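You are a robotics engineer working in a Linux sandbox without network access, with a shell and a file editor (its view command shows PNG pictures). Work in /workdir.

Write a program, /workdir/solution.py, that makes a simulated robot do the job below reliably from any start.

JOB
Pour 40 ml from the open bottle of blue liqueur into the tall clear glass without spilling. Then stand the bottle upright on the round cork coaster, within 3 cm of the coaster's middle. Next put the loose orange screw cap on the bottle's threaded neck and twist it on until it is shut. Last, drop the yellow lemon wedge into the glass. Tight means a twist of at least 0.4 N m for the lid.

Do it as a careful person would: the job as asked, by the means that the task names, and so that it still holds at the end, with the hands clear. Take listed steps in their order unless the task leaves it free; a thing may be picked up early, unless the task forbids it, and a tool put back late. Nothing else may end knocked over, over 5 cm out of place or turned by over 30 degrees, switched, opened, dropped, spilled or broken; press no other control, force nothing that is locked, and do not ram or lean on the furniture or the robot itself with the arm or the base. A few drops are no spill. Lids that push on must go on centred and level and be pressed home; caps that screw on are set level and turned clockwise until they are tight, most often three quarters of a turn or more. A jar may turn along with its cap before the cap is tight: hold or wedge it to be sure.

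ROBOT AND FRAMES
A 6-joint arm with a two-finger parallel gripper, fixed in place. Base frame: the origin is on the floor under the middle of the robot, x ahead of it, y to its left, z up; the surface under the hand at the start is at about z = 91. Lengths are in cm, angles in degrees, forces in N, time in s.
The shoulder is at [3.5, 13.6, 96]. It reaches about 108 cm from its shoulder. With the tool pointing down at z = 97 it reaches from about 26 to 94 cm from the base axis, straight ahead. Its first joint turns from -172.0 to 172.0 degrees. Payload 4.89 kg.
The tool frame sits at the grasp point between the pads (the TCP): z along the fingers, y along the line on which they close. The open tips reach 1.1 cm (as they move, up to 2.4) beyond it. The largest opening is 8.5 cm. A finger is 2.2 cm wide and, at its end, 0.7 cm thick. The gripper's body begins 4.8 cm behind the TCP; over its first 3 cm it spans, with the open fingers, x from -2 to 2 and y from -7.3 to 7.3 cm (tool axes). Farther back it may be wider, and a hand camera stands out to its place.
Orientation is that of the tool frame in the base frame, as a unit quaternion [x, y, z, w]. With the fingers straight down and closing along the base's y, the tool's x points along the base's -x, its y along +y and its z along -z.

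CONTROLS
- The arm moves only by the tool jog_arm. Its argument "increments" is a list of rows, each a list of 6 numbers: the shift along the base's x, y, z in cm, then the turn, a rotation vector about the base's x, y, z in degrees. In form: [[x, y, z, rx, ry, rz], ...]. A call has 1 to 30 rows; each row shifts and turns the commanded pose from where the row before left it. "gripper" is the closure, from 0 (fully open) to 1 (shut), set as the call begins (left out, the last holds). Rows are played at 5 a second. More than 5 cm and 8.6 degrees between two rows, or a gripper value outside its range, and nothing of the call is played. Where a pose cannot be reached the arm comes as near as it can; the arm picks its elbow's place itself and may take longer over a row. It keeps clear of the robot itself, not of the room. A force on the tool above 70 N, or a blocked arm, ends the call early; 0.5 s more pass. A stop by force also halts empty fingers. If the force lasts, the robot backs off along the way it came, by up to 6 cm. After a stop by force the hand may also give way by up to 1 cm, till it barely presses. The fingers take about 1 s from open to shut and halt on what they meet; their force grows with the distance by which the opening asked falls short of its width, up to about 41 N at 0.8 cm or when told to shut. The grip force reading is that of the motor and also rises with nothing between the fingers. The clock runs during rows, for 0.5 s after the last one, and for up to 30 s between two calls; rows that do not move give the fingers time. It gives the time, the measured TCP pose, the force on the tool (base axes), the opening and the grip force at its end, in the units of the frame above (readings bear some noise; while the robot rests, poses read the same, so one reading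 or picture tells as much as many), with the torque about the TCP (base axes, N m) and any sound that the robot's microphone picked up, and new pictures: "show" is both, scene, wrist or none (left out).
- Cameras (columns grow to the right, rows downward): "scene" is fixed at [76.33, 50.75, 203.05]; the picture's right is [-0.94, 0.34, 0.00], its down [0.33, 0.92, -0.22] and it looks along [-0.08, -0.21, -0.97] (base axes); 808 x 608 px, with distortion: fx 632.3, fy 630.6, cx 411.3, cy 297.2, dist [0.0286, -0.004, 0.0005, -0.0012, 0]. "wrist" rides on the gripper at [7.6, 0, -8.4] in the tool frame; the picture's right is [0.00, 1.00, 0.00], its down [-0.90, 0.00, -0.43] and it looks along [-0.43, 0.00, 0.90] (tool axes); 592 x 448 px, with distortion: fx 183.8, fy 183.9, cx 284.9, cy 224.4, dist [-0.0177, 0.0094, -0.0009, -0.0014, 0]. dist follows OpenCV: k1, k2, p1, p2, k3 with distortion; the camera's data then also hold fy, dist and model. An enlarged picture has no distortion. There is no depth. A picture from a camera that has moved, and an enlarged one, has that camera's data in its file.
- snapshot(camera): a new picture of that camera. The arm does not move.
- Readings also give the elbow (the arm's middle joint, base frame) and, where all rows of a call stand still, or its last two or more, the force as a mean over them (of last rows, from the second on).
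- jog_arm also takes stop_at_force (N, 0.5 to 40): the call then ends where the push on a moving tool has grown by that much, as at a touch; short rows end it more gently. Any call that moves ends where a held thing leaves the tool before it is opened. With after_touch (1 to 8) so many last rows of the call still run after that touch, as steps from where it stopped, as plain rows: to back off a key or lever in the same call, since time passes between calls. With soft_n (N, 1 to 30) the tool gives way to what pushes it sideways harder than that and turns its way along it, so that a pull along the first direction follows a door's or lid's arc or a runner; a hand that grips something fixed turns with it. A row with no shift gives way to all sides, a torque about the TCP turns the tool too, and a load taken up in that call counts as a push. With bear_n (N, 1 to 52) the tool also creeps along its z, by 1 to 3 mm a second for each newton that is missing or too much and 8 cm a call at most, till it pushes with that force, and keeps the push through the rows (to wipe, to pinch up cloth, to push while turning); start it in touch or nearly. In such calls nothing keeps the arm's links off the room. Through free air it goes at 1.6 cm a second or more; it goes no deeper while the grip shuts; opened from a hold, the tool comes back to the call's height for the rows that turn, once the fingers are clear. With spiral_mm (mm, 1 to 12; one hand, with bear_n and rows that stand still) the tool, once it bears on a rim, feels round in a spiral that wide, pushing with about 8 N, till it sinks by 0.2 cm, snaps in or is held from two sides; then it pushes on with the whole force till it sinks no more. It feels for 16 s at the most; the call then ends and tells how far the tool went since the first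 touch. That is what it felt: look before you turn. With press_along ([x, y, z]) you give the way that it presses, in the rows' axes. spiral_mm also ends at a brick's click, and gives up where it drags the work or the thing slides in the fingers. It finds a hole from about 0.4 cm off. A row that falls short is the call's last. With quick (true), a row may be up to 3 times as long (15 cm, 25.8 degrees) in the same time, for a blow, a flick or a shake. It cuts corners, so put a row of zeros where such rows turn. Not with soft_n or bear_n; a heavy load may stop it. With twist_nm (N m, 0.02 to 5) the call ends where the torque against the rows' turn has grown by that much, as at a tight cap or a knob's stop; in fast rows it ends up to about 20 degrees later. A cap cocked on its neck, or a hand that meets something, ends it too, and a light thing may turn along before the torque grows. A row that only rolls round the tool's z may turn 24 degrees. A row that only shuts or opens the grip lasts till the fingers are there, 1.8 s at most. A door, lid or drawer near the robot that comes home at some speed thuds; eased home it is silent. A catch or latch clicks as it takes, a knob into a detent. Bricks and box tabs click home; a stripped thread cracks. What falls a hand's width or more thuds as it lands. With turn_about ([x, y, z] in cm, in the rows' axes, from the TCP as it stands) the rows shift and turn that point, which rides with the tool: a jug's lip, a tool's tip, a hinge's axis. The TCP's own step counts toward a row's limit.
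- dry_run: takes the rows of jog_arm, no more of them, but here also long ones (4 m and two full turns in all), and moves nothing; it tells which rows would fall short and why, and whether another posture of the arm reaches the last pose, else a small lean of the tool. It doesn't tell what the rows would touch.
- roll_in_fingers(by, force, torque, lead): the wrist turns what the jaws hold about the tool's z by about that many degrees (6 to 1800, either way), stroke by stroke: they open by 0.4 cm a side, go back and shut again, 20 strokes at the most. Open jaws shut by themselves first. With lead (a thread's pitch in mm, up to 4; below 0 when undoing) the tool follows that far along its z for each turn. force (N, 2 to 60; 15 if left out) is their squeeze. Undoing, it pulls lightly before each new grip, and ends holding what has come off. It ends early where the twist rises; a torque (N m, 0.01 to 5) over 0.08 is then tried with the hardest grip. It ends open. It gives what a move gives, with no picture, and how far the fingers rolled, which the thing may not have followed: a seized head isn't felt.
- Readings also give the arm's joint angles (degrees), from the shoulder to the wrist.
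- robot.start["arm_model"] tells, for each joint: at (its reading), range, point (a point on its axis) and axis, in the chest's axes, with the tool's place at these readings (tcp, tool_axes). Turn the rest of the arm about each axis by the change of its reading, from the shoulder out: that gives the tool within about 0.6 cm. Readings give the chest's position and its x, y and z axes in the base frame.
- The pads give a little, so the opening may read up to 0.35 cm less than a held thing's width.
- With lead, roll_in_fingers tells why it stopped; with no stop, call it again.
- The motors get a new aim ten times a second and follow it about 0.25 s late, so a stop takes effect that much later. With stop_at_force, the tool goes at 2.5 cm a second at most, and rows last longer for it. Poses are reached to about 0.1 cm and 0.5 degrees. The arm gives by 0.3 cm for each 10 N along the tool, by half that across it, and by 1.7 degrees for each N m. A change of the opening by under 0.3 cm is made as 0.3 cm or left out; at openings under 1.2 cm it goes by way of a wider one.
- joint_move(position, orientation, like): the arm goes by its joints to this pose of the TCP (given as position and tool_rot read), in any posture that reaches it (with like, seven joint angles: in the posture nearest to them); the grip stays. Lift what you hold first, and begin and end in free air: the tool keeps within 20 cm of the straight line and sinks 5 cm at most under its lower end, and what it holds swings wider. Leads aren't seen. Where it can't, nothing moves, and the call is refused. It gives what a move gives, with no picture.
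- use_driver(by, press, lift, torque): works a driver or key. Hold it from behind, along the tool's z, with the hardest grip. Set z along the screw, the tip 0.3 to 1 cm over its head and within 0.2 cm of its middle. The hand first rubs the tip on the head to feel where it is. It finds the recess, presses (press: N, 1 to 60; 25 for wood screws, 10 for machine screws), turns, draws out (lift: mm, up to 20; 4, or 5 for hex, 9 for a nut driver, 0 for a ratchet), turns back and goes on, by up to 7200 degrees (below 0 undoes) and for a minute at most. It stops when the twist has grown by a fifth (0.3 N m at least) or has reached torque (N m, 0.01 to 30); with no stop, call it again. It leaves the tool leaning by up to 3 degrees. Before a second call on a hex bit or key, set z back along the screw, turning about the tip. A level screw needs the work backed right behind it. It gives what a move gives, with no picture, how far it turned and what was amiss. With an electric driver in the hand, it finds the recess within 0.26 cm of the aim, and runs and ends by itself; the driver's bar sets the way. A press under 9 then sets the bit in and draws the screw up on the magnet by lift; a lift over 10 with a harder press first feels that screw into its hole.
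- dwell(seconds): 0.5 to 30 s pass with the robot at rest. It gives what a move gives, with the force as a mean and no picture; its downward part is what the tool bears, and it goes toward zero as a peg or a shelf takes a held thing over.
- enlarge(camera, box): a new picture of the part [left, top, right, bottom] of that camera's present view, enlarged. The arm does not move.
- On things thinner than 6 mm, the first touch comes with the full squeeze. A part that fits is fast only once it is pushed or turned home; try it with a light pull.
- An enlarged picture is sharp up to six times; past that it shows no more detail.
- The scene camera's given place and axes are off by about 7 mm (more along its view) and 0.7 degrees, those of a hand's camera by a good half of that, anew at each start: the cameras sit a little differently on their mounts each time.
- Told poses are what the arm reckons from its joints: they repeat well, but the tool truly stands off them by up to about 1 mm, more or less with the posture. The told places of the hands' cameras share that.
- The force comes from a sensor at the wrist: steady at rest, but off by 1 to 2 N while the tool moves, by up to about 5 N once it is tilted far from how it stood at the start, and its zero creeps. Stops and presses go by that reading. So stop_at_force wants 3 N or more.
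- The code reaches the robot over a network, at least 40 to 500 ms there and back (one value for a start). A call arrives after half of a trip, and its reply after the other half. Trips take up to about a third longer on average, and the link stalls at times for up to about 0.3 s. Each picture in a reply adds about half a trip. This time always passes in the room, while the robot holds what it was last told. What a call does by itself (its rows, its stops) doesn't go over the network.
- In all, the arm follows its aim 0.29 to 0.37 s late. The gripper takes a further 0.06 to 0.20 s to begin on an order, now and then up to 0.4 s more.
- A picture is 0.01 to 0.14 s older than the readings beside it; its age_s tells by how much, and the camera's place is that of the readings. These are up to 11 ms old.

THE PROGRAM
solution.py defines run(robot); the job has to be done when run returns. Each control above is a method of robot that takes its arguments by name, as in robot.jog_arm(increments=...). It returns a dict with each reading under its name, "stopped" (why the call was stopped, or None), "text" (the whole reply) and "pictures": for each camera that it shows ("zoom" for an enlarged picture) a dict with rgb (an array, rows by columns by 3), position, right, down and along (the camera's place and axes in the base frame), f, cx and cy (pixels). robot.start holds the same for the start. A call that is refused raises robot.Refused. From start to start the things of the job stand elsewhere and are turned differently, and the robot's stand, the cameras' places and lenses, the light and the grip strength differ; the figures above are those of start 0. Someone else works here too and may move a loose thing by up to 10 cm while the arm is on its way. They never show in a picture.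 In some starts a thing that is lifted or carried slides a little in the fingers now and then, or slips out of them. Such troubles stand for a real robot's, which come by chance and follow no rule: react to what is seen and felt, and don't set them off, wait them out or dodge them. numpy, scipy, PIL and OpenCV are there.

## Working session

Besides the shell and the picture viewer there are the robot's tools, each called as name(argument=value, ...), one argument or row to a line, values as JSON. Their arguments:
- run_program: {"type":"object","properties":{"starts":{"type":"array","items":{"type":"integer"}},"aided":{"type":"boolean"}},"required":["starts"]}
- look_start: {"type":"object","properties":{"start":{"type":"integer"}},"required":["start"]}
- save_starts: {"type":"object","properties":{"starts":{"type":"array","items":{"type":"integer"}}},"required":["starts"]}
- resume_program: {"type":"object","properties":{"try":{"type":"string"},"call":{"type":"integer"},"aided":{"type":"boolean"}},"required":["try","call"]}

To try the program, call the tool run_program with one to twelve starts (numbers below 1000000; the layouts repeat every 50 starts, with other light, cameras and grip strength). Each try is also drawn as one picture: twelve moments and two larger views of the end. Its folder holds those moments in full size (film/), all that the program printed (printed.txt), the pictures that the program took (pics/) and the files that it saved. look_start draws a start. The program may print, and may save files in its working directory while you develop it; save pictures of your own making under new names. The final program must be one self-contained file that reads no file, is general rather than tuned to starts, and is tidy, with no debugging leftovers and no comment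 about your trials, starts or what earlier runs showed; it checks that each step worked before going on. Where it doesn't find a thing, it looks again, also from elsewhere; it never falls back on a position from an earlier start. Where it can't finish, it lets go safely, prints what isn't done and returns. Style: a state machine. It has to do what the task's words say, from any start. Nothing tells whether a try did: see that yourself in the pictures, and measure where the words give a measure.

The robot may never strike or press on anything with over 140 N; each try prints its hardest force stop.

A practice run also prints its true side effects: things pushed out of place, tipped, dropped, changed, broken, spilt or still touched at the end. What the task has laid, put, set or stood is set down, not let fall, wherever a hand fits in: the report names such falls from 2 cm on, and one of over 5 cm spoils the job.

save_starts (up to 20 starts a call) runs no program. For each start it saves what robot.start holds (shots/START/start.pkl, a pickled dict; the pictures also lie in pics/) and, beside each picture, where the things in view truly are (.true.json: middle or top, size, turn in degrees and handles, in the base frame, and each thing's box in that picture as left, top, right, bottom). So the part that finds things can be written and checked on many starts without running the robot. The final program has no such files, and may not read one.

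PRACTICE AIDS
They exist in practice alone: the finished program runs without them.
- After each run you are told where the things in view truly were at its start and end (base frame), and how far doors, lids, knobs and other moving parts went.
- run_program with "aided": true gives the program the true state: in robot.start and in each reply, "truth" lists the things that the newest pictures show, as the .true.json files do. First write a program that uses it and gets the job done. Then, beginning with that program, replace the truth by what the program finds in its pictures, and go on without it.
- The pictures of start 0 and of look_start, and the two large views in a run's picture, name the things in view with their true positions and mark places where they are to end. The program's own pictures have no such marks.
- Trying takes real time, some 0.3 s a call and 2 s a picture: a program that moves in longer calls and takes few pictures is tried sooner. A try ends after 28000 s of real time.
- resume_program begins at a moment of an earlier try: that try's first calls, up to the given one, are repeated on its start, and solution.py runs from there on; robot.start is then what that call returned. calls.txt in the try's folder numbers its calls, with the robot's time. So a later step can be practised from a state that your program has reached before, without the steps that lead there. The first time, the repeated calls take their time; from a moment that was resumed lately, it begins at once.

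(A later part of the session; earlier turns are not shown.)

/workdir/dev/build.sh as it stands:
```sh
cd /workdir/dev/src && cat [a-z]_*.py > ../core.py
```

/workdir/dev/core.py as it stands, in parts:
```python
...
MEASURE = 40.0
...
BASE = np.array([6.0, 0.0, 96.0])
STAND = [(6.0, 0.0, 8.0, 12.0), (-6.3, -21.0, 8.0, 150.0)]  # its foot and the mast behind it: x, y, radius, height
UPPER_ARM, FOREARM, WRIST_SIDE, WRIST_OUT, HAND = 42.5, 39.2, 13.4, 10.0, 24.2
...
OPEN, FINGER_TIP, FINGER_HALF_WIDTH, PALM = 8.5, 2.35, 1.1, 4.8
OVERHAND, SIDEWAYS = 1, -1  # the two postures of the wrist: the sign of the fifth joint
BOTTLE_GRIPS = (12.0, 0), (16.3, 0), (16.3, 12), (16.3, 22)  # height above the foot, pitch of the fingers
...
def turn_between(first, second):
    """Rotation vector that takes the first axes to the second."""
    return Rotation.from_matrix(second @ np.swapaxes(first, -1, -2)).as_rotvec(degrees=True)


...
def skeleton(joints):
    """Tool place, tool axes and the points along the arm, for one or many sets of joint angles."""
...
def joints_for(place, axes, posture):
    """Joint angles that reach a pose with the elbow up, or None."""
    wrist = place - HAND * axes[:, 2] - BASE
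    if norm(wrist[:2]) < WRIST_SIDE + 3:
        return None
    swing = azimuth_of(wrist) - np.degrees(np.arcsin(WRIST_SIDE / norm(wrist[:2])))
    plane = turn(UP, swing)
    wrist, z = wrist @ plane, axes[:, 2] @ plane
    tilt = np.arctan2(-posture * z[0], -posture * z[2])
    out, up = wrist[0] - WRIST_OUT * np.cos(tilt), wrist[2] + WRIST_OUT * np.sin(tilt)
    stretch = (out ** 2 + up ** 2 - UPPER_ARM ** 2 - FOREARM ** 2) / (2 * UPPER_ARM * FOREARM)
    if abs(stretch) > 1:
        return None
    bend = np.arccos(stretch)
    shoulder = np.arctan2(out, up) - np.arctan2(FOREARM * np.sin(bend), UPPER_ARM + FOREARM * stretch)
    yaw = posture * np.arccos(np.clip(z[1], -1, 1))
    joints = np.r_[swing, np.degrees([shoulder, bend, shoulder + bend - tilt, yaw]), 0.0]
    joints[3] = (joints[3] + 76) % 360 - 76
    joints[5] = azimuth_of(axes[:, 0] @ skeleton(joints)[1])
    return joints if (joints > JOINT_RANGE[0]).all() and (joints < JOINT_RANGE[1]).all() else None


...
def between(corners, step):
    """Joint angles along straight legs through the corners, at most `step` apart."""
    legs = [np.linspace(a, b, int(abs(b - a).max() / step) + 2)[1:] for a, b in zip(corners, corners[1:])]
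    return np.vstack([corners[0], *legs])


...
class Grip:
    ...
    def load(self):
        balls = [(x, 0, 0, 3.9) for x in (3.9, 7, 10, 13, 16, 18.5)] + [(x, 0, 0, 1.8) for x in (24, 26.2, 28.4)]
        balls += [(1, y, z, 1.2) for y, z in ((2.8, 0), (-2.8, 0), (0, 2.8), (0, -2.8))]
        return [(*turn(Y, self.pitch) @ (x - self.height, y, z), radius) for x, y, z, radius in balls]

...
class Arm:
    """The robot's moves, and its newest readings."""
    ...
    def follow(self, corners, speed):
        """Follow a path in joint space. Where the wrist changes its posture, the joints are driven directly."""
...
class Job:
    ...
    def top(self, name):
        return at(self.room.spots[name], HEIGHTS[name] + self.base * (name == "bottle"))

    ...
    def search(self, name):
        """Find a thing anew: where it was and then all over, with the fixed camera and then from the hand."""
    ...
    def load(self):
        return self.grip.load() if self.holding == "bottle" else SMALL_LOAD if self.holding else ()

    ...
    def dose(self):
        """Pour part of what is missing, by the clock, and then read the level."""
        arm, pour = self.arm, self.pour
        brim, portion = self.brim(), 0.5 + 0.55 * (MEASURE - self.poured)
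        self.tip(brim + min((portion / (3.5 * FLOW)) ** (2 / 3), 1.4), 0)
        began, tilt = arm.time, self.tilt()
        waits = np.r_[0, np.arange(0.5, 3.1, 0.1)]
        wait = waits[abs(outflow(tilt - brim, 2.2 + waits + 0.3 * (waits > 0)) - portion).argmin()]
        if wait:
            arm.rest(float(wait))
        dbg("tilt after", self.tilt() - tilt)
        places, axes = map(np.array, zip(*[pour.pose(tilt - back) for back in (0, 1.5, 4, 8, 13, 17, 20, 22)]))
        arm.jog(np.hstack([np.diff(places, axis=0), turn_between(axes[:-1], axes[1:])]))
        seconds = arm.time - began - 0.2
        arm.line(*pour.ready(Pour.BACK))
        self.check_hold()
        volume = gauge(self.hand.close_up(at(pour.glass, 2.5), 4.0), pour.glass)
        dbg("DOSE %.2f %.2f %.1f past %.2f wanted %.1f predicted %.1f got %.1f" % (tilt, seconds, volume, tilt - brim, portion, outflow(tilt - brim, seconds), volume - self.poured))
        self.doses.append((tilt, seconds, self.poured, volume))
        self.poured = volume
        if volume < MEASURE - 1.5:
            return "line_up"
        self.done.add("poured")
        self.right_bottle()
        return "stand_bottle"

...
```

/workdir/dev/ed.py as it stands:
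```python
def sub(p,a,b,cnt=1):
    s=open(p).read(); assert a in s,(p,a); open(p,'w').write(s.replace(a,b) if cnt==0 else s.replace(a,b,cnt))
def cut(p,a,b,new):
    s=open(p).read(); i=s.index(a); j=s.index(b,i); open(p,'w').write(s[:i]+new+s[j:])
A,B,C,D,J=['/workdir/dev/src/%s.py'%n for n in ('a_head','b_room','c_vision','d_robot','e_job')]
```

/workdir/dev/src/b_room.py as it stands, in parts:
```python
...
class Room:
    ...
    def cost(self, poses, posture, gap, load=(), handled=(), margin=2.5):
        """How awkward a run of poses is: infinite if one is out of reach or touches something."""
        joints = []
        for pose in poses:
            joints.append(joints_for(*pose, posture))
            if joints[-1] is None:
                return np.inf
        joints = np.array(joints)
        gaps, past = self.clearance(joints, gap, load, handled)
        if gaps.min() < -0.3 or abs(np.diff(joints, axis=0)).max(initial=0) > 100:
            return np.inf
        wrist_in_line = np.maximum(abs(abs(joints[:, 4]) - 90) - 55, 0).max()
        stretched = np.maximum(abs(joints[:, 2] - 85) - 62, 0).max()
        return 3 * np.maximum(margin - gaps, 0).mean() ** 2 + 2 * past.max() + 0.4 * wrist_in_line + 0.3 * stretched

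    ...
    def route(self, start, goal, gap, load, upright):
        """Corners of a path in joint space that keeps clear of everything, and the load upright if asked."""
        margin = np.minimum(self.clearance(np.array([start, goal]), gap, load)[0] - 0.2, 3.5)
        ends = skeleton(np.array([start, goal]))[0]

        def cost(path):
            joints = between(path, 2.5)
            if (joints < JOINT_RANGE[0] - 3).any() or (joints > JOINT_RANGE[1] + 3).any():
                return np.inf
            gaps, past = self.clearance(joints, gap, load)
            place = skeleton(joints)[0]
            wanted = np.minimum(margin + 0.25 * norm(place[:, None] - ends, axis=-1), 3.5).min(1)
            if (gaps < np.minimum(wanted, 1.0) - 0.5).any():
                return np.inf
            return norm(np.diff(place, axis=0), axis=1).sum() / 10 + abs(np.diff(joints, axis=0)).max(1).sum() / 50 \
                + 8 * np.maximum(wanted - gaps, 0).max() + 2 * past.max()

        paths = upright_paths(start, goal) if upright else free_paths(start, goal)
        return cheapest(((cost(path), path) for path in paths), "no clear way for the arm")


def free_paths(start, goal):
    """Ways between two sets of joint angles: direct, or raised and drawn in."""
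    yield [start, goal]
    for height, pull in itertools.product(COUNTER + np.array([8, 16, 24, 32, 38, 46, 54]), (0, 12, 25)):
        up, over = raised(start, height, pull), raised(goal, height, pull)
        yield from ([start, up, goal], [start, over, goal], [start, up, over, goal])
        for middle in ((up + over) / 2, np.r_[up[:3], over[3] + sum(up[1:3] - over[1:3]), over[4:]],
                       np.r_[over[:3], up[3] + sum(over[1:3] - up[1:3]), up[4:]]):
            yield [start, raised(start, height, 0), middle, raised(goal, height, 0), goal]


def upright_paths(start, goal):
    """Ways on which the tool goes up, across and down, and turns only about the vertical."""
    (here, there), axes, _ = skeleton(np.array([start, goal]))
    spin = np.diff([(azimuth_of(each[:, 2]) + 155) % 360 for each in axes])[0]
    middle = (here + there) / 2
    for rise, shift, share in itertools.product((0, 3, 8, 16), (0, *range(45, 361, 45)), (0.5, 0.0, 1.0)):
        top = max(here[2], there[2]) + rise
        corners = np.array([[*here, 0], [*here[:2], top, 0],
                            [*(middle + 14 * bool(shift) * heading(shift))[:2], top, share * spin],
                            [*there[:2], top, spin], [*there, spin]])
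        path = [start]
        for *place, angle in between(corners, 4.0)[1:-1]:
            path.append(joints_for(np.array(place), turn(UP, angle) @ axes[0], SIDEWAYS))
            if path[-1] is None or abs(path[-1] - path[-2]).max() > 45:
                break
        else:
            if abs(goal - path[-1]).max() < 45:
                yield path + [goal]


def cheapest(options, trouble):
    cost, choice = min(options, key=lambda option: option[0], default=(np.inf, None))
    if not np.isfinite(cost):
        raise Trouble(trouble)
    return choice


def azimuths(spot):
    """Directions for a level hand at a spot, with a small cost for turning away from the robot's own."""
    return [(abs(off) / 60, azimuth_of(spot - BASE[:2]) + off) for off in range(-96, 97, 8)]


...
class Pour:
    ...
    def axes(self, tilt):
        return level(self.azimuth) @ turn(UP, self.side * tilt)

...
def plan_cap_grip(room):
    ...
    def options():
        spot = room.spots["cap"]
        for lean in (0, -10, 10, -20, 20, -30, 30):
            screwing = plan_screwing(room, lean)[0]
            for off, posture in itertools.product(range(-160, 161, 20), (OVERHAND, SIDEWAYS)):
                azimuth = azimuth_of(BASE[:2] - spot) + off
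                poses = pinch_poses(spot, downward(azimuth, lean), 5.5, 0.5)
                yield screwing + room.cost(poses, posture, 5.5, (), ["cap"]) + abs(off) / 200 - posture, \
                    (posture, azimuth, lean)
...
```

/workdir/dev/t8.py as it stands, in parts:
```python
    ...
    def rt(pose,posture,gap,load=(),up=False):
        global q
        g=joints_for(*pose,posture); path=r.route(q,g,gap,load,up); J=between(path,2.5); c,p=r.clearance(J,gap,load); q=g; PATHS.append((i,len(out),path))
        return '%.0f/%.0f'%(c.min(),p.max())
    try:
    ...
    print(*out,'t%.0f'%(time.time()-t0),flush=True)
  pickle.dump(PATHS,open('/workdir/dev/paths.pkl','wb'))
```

```bash
cd /workdir/dev; python - <<'E'
from ed import *
sub(A,"OVERHAND, SIDEWAYS = 1, -1  # the two postures of the wrist: the sign of the fifth joint","# The posture of the wrist is the sign of the fifth joint; a SIDEWAYS hand takes the one with the wrist on top.\nOVERHAND, FLIPPED, SIDEWAYS = 1, -1, 0")
sub(A,"    tilt = np.arctan2(-posture * z[0]","    posture = posture or (FLIPPED if z[0] > 0 else OVERHAND)\n    tilt = np.arctan2(-posture * z[0]")
sub(A,"(-6.3, -21.0, 8.0, 150.0)","(-7.5, -22.0, 8.5, 150.0)")
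sub(B,"(OVERHAND, SIDEWAYS)","(OVERHAND, FLIPPED)",0)
cut(B,"def upright_paths(","def cheapest(","")
sub(B,"def free_paths(","def paths_between(")
sub(B,'''        paths = upright_paths(start, goal) if upright else free_paths(start, goal)
        return cheapest(((cost(path), path) for path in paths), "no clear way for the arm")''','''        return cheapest(((cost(path), path) for path in paths_between(start, goal)), "no clear way for the arm")''')
sub(B,'''        ends = skeleton(np.array([start, goal]))[0]
''','''        ends, (first, _), _ = skeleton(np.array([start, goal]))
''')
sub(B,'''            place = skeleton(joints)[0]
''','''            place, axes, _ = skeleton(joints)
            tilt = upright * np.degrees(np.arccos(np.clip(axes[:, 2] @ first[2], -1, 1))).max()
''')
sub(B,"if (gaps < np.minimum(wanted, 1.0) - 0.5).any():","if tilt > 30 or (gaps < np.minimum(wanted, 1.0) - 0.5).any():")
sub(B,"abs(np.diff(joints, axis=0)).max(1).sum() / 50","len(joints) / 20 + tilt / 10")
sub(B,"if gaps.min() < -0.3 or abs(np.diff(joints, axis=0)).max(initial=0) > 100:","if gaps.min() < -0.3 or abs(np.diff(joints, axis=0)).max(initial=0) > 100 or np.ptp(np.sign(joints[:, 4])):")
sub(B,"range(-96, 97, 8)","range(-96, 113, 8)")
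s=open('t8.py').read().replace(",-1)",",0)").replace(",-1,",",0,")
s=s.replace("return '%.0f/%.0f'%(c.min(),p.max())","A=skeleton(J)[1]; tl=np.degrees(np.arccos(np.clip(A[:,2]@A[0,2],-1,1))).max()*up\n        return '%.0f/%.0f'%(c.min(),p.max())+('t%.0f'%tl if tl>3 else '')").replace("np.clip(A[:,2]@A[0,2],0,1)","np.clip(A[:,2]@A[0,2],-1,1)")
open('t8.py','w').write(s)
E
sh build.sh; (python t8.py $(seq 0 24) > a.txt &  python t8.py $(seq 25 49) > b.txt; wait); cat a.txt b.txt | sed 's/ h0//g; s/cal [0-9]* [-0-9]*\/0//' | grep -v "B 12 0 -\?[0-9]\{1,2\} [2-9]/0 |P -\?[0-9]* -\?1 [2-9]/0 |S -\?[0-9]* [2-9]/0 |C 1 -\?[0-9]* [0-9]* [2-9]/0 [1-9]/0 |L 1 [0-9]* [1-9]/[01] |D 1 [0-9]* [1-9]/[01] "
```

```text
5  |B 12 0 0 5/0 |P -16 1 4/0 |S 0 4/0 |C 1 0 320 3/3 1/3 |L 1 0 2/0 |D 1 70 4/0 t4
7  |B 12 0 -32 4/0 |P 32 1 4/0 |S 0 4/0 |C 1 -10 160 4/0 1/0 TROUBLE no way to take the lemon wedge t2
9  |B 12 0 0 1/0 |P 0 -1 3/0 |S 0 3/0 |C 1 -10 160 4/0 1/0 |L 1 14 2/0 |D 1 74 2/0 t3
11  |B 12 0 0 5/0 |P 0 -1 2/0 |S -40 2/0 |C 1 0 320 1/0 2/0 |L 1 0 2/0 |D 1 70 4/0 t4
12  |B 12 0 0 4/0 |P 0 1 4/0 |S -40 4/0 |C -1 10 320 1/0 1/4 |L 1 28 2/0 |D 1 78 3/0 t4
16  |B 12 0 80 5/0 |P 0 -1 4/0 |S 88 4/0 |C 1 0 320 2/0 1/0 |L 1 0 2/3 |D 1 70 3/3 t4
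18  |B 16.3 12 0 4/0 |P 104 1 4/0t12 |S 112 4/0 |C 1 0 320 4/0 1/0 |L 1 14 2/2 |D 1 74 4/2 t3
20  |B 16.3 22 -8 4/0 |P -8 1 1/0 |S 0 4/0 |C 1 -10 160 4/0 1/0 |L 1 14 2/0 |D 1 74 5/0 t3
28  |B 12 0 0 4/0 |P -8 -1 4/0 |S 0 4/0 |C 1 -20 120 4/0 1/0 |L 1 14 2/2 |D 1 74 3/2 t2
31  |B 12 0 0 4/0 |P 24 1 4/0 |S 88 4/0 |C 1 0 320 2/0 1/0 |L 1 56 2/5 |D 1 77 3/5 t4
36  |B 12 0 0 4/1 |P -8 1 4/0 |S -32 4/0 |C 1 0 320 3/0 1/0 |L 1 0 2/0 |D 1 70 4/0 t4
37  |B 12 0 -24 4/0 |P 0 -1 4/0 |S -32 4/0 |C 1 0 320 -0/0 1/0 |L 1 14 2/0 |D 1 74 4/0 t4
38  |B 12 0 0 4/0 |P 0 -1 4/0 |S -32 4/0 |C 1 0 320 4/0 1/0 |L 1 0 2/3 |D 1 70 4/3 t4
39  |B 12 0 0 4/1 |P 8 1 4/0 |S 0 4/0 |C 1 0 320 4/3 1/3 |L 1 0 2/0 |D 1 70 5/0 t3
40  |B 12 0 -24 3/2 |P 16 1 4/0 |S 8 4/0 |C 1 0 320 2/0 1/0 |L 1 0 2/0 |D 1 70 3/0 t3
41 cal 7 3/1 |B 12 0 0 5/0 |P -24 -1 2/0 |S 72 2/0 |C 1 0 320 4/0 1/1 |L 1 28 2/1 |D 1 78 4/0 t4
43  |B 12 0 0 4/1 |P 16 1 4/0 |S 0 4/0 |C 1 0 320 3/0 2/0 |L 1 0 2/3 |D 1 70 4/3 t3
49  |B 12 0 0 2/0 |P 0 -1 4/0 |S 0 4/0 |C 1 -10 120 4/0 1/0 |L 1 0 2/3 |D 1 70 3/3 t3
```

```bash
cd /workdir/dev; sed -i "s#open('/workdir/dev/paths.pkl','wb')#open('/workdir/dev/paths%s.pkl'%sys.argv[1],'wb')#" t8.py; (python t8.py $(seq 0 24) > a.txt &  python t8.py $(seq 25 49) > b.txt; wait); cat > p1.py <<'E'
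import sys,re,pickle; sys.path.insert(0,'/workdir/dev')
from core import *
np.set_printoptions(precision=0,suppress=True,linewidth=200)
def run(robot):
    arm=Arm(robot); f=open('log.txt','w')
    PATHS=sum((pickle.load(open('/workdir/dev/paths%d.pkl'%k,'rb')) for k in (0,25)),[])
    for sign in (1,-1):
        home=np.array([0,0,80,40,sign*80,0.]); arm.follow([arm.joints,np.array([0,0,80,40,80,0.]),home],4); n=0
        for i,tag,path in PATHS:
            J=between(list(path),2.); J=J[J[:,4]*sign>12]
            if len(J)<3: continue
            J=J[np.linspace(0,len(J)-1,min(20,len(J))).round().astype(int)]
            mid=np.r_[home[:3],J[0,3]+80-J[0,1]-J[0,2],J[0,4:]]; mid[3]=np.clip(mid[3],-60,265)
            lead=np.vstack([np.linspace(home,mid,6)[1:],np.linspace(mid,J[0],7)[1:-1]]); Q=np.vstack([lead,J])
            P,A,_=skeleton(Q); P=np.vstack([arm.place,P]); A=np.array([arm.axes,*A])
            try: t=robot.dry_run(increments=np.hstack([np.diff(P,axis=0),turn_between(A[:-1],A[1:])]).tolist())['text']
            except Exception as e: print(i,tag,'refused',str(e)[:60],file=f); continue
            n+=1
            if 'every row' not in t:
                rows=[int(x) for x in re.search(r'row ([\d, ]+)',t).group(1).replace(',',' ').split()]
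                if max(rows)>10: print(i,tag,rows[0],rows[-1],len(Q),Q[rows[0]-1],t[t.index('('):][:75],file=f,flush=True)
        print('done',sign,n,file=f)
E
cat > ../solution.py <<'E'
import sys; sys.path.insert(0,'/workdir/dev')
import p1
def run(robot): p1.run(robot)
E
```

```text
(no output)
```

run_program(
  starts=[0],
  aided=true,
)

```text
start 0: the program ran to its end; ended at 64 s after 602 calls; force stops 0; side effects: none; picture: runs/040_start0/film.png
truly, at the start (base frame, cm): blue curacao bottle middle [72.6, 54.7, 105.9], turned 104.0 degrees; tall glass middle [84.8, 40.5, 98.5], turned -53.0 degrees; coaster middle [70.2, 26.2, 91.3], turned -139.0 degrees; lemon wedge middle [102.6, -4.5, 91.9], turned 110.0 degrees
truly, at the end (base frame, cm): blue curacao bottle middle [72.6, 54.7, 105.9], turned 104.0 degrees; tall glass middle [84.8, 40.5, 98.5], turned -53.0 degrees; coaster middle [70.2, 26.2, 91.3], turned -139.0 degrees; lemon wedge middle [102.6, -4.5, 91.9], turned 110.0 degrees
```

```bash
cd /workdir; cat $(ls -d runs/* | tail -1)/log.txt | head -50
```

```text
done 1 322
done -1 276
```

```bash
cd /workdir/dev; python - <<'E'
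from ed import *
sub(J,'''        if volume < MEASURE - 1.5:
            return "line_up"
''','''        if volume < MEASURE - 1.5:
            return "give_up" if len(self.doses) > 3 and volume < self.doses[-4][2] + 2 else "line_up"
''')
sub(J,'''        dbg("tilt after", self.tilt() - tilt)
''','')
E
sh build.sh; cat > ../solution.py <<'E'
import sys; sys.path.insert(0,'/workdir/dev')
import wrap
def run(robot): wrap.run(robot)
E
sed -i 's/gauge\\|line up\\|STOP\[0-9\]/gauge\\|line up\\|STOP[0-9]\\|HELD\\|search coaster/' s.sh; cat s.sh
```

```text
# short log: states, debug lines, stops, truth changes of interest
for d in ${@:-$(ls -d /workdir/runs/* | tail -1)}; do case $d in /*) ;; *) d=/workdir/runs/$(echo $d | sed 's/_/_start/');; esac; echo "== $d"
grep -E '^STATE|^   >|STOP|reach|REFUSED|heard|Error|line [0-9]' $d/log.txt | sed 's/jog_a/j/; s/STOP stopped in row \([0-9]*\):[^|]*/STOP\1 /; s/turn_about.*press_along[^}]*//; s/stop_at_force/saf/; s/^STATE \(.*\) call /@\1 /; s/np.float64//g; s/\([0-9]\.[0-9][0-9][0-9]\)[0-9]*/\1/g; s/^ *//' | grep -v "${X:-gauge\|line up\|STOP[0-9]\|HELD\|search coaster}" | cut -c1-${W:-170} | awk '/^@/{printf "%s%s",(p?" ":""),$0; p=1; next}{if(p)printf " "; print; p=0}END{print ""}'
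done
```

run_program(
  starts=[8,9,18,31],
  aided=true,
)

```text
start 8: the program ran to its end; ended at 281 s after 135 calls; force stops 0; side effects: none; picture: runs/041_start8/film.png
truly, at the start (base frame, cm): blue curacao bottle middle [41.3, 25.6, 105.9], turned 113.0 degrees; tall glass middle [85.1, 23.5, 98.5], turned -174.0 degrees; coaster middle [57.7, 35.4, 91.3], turned 51.0 degrees; lemon wedge middle [94.5, 0.1, 91.9], turned -12.0 degrees
truly, at the end (base frame, cm): blue curacao bottle middle [57.7, 35.2, 106.5], turned 11.0 degrees; tall glass middle [85.1, 23.5, 98.5], turned -174.0 degrees; coaster middle [57.6, 35.3, 91.3], turned 48.0 degrees; lid middle [57.7, 35.2, 120.5], turned 67.0 degrees; lime wedge middle [90.4, -4.4, 91.9], turned -135.0 degrees
truly, parts that move: top bar sink unit drawer slides from 0 (shut) to 475 (open) mm: 0 at the start, 0 to 0 on the way, 0 at the end; second bar sink unit drawer slides from 0 (shut) to 475 (open) mm: 0 at the start, 0 to 0 on the way, 0 at the end
Done, with 39 ml in the glass.

start 9: the program ran to its end; ended at 252 s after 106 calls; force stops 0; side effects: none; picture: runs/041_start9/film.png
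truly, at the start (base frame, cm): blue curacao bottle middle [37.9, 44.7, 105.9], turned 5.0 degrees; tall glass middle [92.1, 36.3, 98.5], turned 116.0 degrees; coaster middle [75.2, 25.0, 91.3], turned 129.0 degrees; lemon wedge middle [92.0, 12.6, 91.9], turned -7.0 degrees
truly, at the end (base frame, cm): blue curacao bottle middle [74.4, 24.9, 106.5], turned -33.0 degrees; tall glass middle [92.1, 36.3, 98.5], turned 116.0 degrees; coaster middle [75.1, 25.0, 91.3], turned 124.0 degrees; lid middle [74.4, 24.9, 120.5], turned -73.0 degrees
truly, parts that move: top bar sink unit drawer slides from 0 (shut) to 475 (open) mm: 0 at the start, 0 to 0 on the way, 0 at the end; second bar sink unit drawer slides from 0 (shut) to 475 (open) mm: 0 at the start, 0 to 0 on the way, 0 at the end
Done, with 39 ml in the glass.

start 18: the program ran to its end; ended at 365 s after 160 calls; force stops 1, the hardest at 70 N; side effects: none; picture: runs/041_start18/film.png
truly, at the start (base frame, cm): blue curacao bottle middle [48.9, 57.0, 105.9], turned 72.0 degrees; tall glass middle [40.4, 26.9, 98.5], turned -180.0 degrees; coaster middle [25.7, 36.5, 91.3], turned 34.0 degrees; lemon wedge middle [73.9, -12.9, 91.9], turned -115.0 degrees; lid middle [57.3, 14.9, 92.2], turned -135.0 degrees
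truly, at the end (base frame, cm): blue curacao bottle middle [25.7, 36.7, 106.5], turned 165.0 degrees; tall glass middle [40.4, 26.9, 98.5], turned -180.0 degrees; coaster middle [25.8, 36.5, 91.3], turned 30.0 degrees; lemon wedge middle [41.2, 26.2, 93.3], turned 113.0 degrees; lid middle [25.7, 36.7, 120.5], turned 62.0 degrees
truly, parts that move: top bar sink unit drawer slides from 0 (shut) to 475 (open) mm: 0 at the start, 0 to 0 on the way, 0 at the end; second bar sink unit drawer slides from 0 (shut) to 475 (open) mm: 0 at the start, 0 to 0 on the way, 0 at the end
Done, with 40 ml in the glass.

start 31: the program ran to its end; ended at 169 s after 95 calls; force stops 0; side effects: none; picture: runs/041_start31/film.png
truly, at the start (base frame, cm): blue curacao bottle middle [65.5, 51.0, 105.9], turned 86.0 degrees; tall glass middle [93.3, 26.2, 98.5], turned -81.0 degrees; coaster middle [47.4, 22.7, 91.3], turned -162.0 degrees; lemon wedge middle [105.7, 19.2, 91.9], turned 59.0 degrees
truly, at the end (base frame, cm): blue curacao bottle middle [65.6, 51.0, 105.9], turned 86.0 degrees; tall glass middle [93.3, 26.2, 98.5], turned -81.0 degrees; coaster middle [47.4, 22.7, 91.3], turned -162.0 degrees; lemon wedge middle [105.7, 19.2, 91.9], turned 59.0 degrees; lid middle [64.3, 14.9, 92.2], turned -135.0 degrees
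truly, parts that move: top bar sink unit drawer slides from 0 (shut) to 475 (open) mm: 0 at the start, 0 to 0 on the way, 0 at the end; second bar sink unit drawer slides from 0 (shut) to 475 (open) mm: 0 at the start, 0 to 0 on the way, 0 at the end
Not done: pour the measure; stand the bottle on the coaster; put the cap on; twist the cap tight; drop the lemon wedge into the glass
```

```bash
cd /workdir; sh dev/s.sh $(ls -d /workdir/runs/* | tail -4)
```

```text
== /workdir/runs/041_start18
@survey 0 @calibrate 0 > mount [ 0.18  0.07 -0.24 -0.48  0.11  0.05] [25.59 36.53] 0.021 [25.7, 36.5, 91.3]
> found coaster [28.4  38.65] [25.7, 36.5, 91.3]
@take_bottle 11 > collar [49.02 57.05] [48.9, 57.0, 105.9]
> weight 9.49
@aim 23 @line_up 28 @dose 30 > DOSE 85.74 5.80 4.6 past 1.28 wanted 22.5 predicted 21.7 got 4.6
@line_up 35 @dose 37 > DOSE 86.77 5.10 27.0 past 1.35 wanted 20.0 predicted 21.2 got 22.5
@line_up 42 @dose 44 > DOSE 86.73 3.50 33.2 past 0.87 wanted 7.6 predicted 8.5 got 6.1
@line_up 49 @dose 51 > SLID bottle [-2.11  0.04  0.24] tilt 64 call 55
> DOSE 86.58 3.70 37.8 past 0.54 wanted 4.3 predicted 4.6 got 4.6
@line_up 56 @dose 58 > DOSE 86.66 2.10 40.3 past 0.52 wanted 1.7 predicted 2.6 got 2.6
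@stand_bottle 63 > coaster [25.58 36.53] [25.7, 36.5, 91.3]
> collar [25.5  36.79] [25.7, 36.7, 106.5]
@take_cap 70 > cap [57.18 14.93] [57.3, 14.9, 92.2]
> edges [-0.08  0.02]
@set_cap 80 > SLID cap [-0.1  -0.01  1.21] tilt 0 call 81
> SLID cap [ 0.01 -0.03  0.85] tilt 1 call 82
> edges [-0.56   inf]
> SLID cap [-0.33  0.13  1.16] tilt 0 call 87
@take_cap 88 > cap [57.32 15.1 ] [57.4, 15.1, 92.2]
> edges [-0.1   0.05]
@set_cap 98 > edges [-0.3  0.4]
@take_cap 106 > cap [57.34 15.1 ] [57.4, 15.0, 92.2]
> edges [-0.08  0.04]
@set_cap 116 > edges [-0.17  0.18]
> collar [25.59 36.6 ] [25.7, 36.7, 106.5]
> sunk [-0.02  0.04  0.05] 0 320
> sunk [-0.05 -0.06  2.3 ]
@tighten_cap 126 > twists [(-0.05), (0.49), (0.49)] proud -0.060 rel 103.0
@take_lemon 139 > lemon [ 73.67 -12.83] 66.438 [73.9, -12.9, 91.9] -115.0 lean 27.999
@drop_lemon 147 > glass None [40.4, 26.9, 98.5]
> search glass
> found glass [40.28 27.17] [40.4, 26.9, 98.5]
#157 j3 {gripper:0.51} t360.2 p[41.85,26.28,109.75] F[1.93,-1.37,1.88] T[0.01,0.0,0.0] g4.13 heard: thud stops so far: 1, the hardest at 70 N  |lemon 41.2,26.2,93.3 y113 
> SLID lemon [12.32  0.49 10.91] tilt 132 call 157
> yellow 0.155
@finish 160
== /workdir/runs/041_start31
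@survey 0 @calibrate 0 > mount [-0.28 -0.03  0.08  0.11 -0.26 -0.09] [47.33 22.7 ] 0.014 [47.4, 22.7, 91.3]
> found coaster [46.56 24.46] [47.4, 22.7, 91.3]
@take_bottle 11 > collar [65.57 50.95] [65.5, 51.0, 105.9]
> weight 10.69
@aim 23 @line_up 26 > search glass
> found glass [93.61 26.24] [93.3, 26.2, 98.5]
@aim 32 @line_up 35 > search glass
> found glass [93.62 26.25] [93.3, 26.2, 98.5]
@aim 41 @line_up 44 > search glass
> found glass [93.62 26.25] [93.3, 26.2, 98.5]
@aim 50 @line_up 53 > SLID bottle [ 2.47 -0.02  0.04] tilt 63 call 54
> search glass
> found glass [93.62 26.25] [93.3, 26.2, 98.5]
@aim 59 @line_up 62 > search glass
> found glass [93.62 26.25] [93.3, 26.2, 98.5]
@aim 68 @line_up 71 @dose 73 > DOSE 83.94 5.00 0.0 past 1.40 wanted 22.5 predicted 22.0 got 0.0
@line_up 78 @dose 80 > DOSE 85.29 5.30 25.5 past 1.37 wanted 22.5 predicted 22.2 got 25.5
@line_up 85 > search glass
> found glass [93.63 26.24] [93.3, 26.2, 98.5]
@give_up 91
== /workdir/runs/041_start8
@survey 0 @calibrate 0 > mount [-0.32  0.18 -0.88  0.08 -0.14 -0.01] [57.67 35.28] 0.012 [57.7, 35.4, 91.3]
> found coaster [56.88 35.31] [57.7, 35.4, 91.3]
@take_bottle 11 > collar [41.38 25.42] [41.3, 25.6, 105.9]
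> weight 9.59
@aim 21 @line_up 26 @dose 28 > DOSE 85.64 5.50 0.0 past 1.34 wanted 22.5 predicted 22.2 got 0.0
@line_up 33 @dose 35 > DOSE 87.01 5.30 17.4 past 1.39 wanted 22.5 predicted 22.6 got 17.4
@line_up 40 @dose 42 > DOSE 86.86 5.50 26.0 past 0.63 wanted 13.0 predicted 7.8 got 8.7
@line_up 47 @dose 49 > DOSE 86.91 5.50 30.6 past 0.51 wanted 8.2 predicted 5.8 got 4.6
@line_up 54 @dose 56 > DOSE 87.02 5.60 37.3 past 0.50 wanted 5.7 predicted 5.7 got 6.6
@line_up 61 @dose 63 > DOSE 86.62 5.50 38.8 past -0.02 wanted 2.0 predicted 0.0 got 1.5
@stand_bottle 69 > coaster None [57.7, 35.4, 91.3]
> found coaster [57.67 35.28] [57.7, 35.4, 91.3]
> collar [57.83 35.2 ] [58.0, 35.4, 106.5]
@take_cap 79 > cap [60.85 11.24] [60.8, 11.3, 92.2]
> edges [-0.08  0.05]
@set_cap 91 > edges [-0.09  0.07]
> collar [57.91 35.34] [58.0, 35.4, 106.5]
> sunk [0.02 0.05 0.01] 0 320
> sunk [0.08 0.09 2.04]
@tighten_cap 101 > twists [(0.48), (0.48)] proud -0.140 rel -56.0
@take_lemon 113 > lemon [94.46 -0.18] 169.228 [94.5, 0.1, 91.9] -12.0 lean 14.0
@drop_lemon 122 > glass None [85.1, 23.5, 98.5]
> search glass
> found glass [85.05 23.6 ] [85.1, 23.5, 98.5]
#132 j3 {gripper:0.52} t277.1 p[83.91,22.39,109.52] F[2.45,3.4,-2.19] T[-0.11,0.02,-0.14] g4.15 heard: thud  |lemon 84.2,22.2,93.8 y72 t108
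> SLID lemon [-13.53   0.34   8.  ] tilt 108 call 132
> yellow 0.051
@finish 135
== /workdir/runs/041_start9
@survey 0 @calibrate 0 > mount [ 0.34  0.37  0.44 -0.8   0.22  0.07] [75.08 25.03] 0.017 [75.2, 25.0, 91.3]
> found coaster [75.  24.5] [75.2, 25.0, 91.3]
@take_bottle 11 > collar [37.88 44.73] [37.9, 44.7, 105.9]
> weight 11.459
@aim 23 > SLID bottle [ 2.39  0.05 -0.1 ] tilt 61 call 26
@line_up 26 @line_up 28 @dose 30 > DOSE 82.55 6.00 1.0 past 1.25 wanted 22.5 predicted 21.4 got 1.0
@line_up 35 @dose 37 > DOSE 83.88 5.20 39.3 past 1.45 wanted 21.9 predicted 23.8 got 38.3
@stand_bottle 43 > coaster [75.13 24.91] [75.2, 25.0, 91.3]
> SLID bottle [ 2.28 -0.06 -0.4 ] tilt 0 call 47
> collar [74.76 25.01] [74.8, 25.0, 106.5]
@take_cap 50 > missed lemon
> cap [71.3  14.89] [71.4, 14.9, 92.2]
> edges [-0.09 -0.02]
@set_cap 62 > edges [-0.14  0.09]
> collar [74.77 25.04] [74.8, 25.0, 106.5]
> sunk [ 0.02 -0.1   0.12] -10 160
> sunk [ 0.11 -0.03  2.03]
@tighten_cap 71 > twists [(0.3), (0.459), (0.6)] proud -0.120 rel 40.0
@take_lemon 84 > lemon [91.78 12.54] 174.027 [92.0, 12.6, 91.9] -7.0 lean 0.0
@drop_lemon 92 > glass None [92.1, 36.3, 98.5]
> search glass
> found glass [91.96 36.04] [92.1, 36.3, 98.5]
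> SLID lemon [-13.49   0.62   8.7 ] tilt 99 call 103
> yellow 0.107
@finish 106
```

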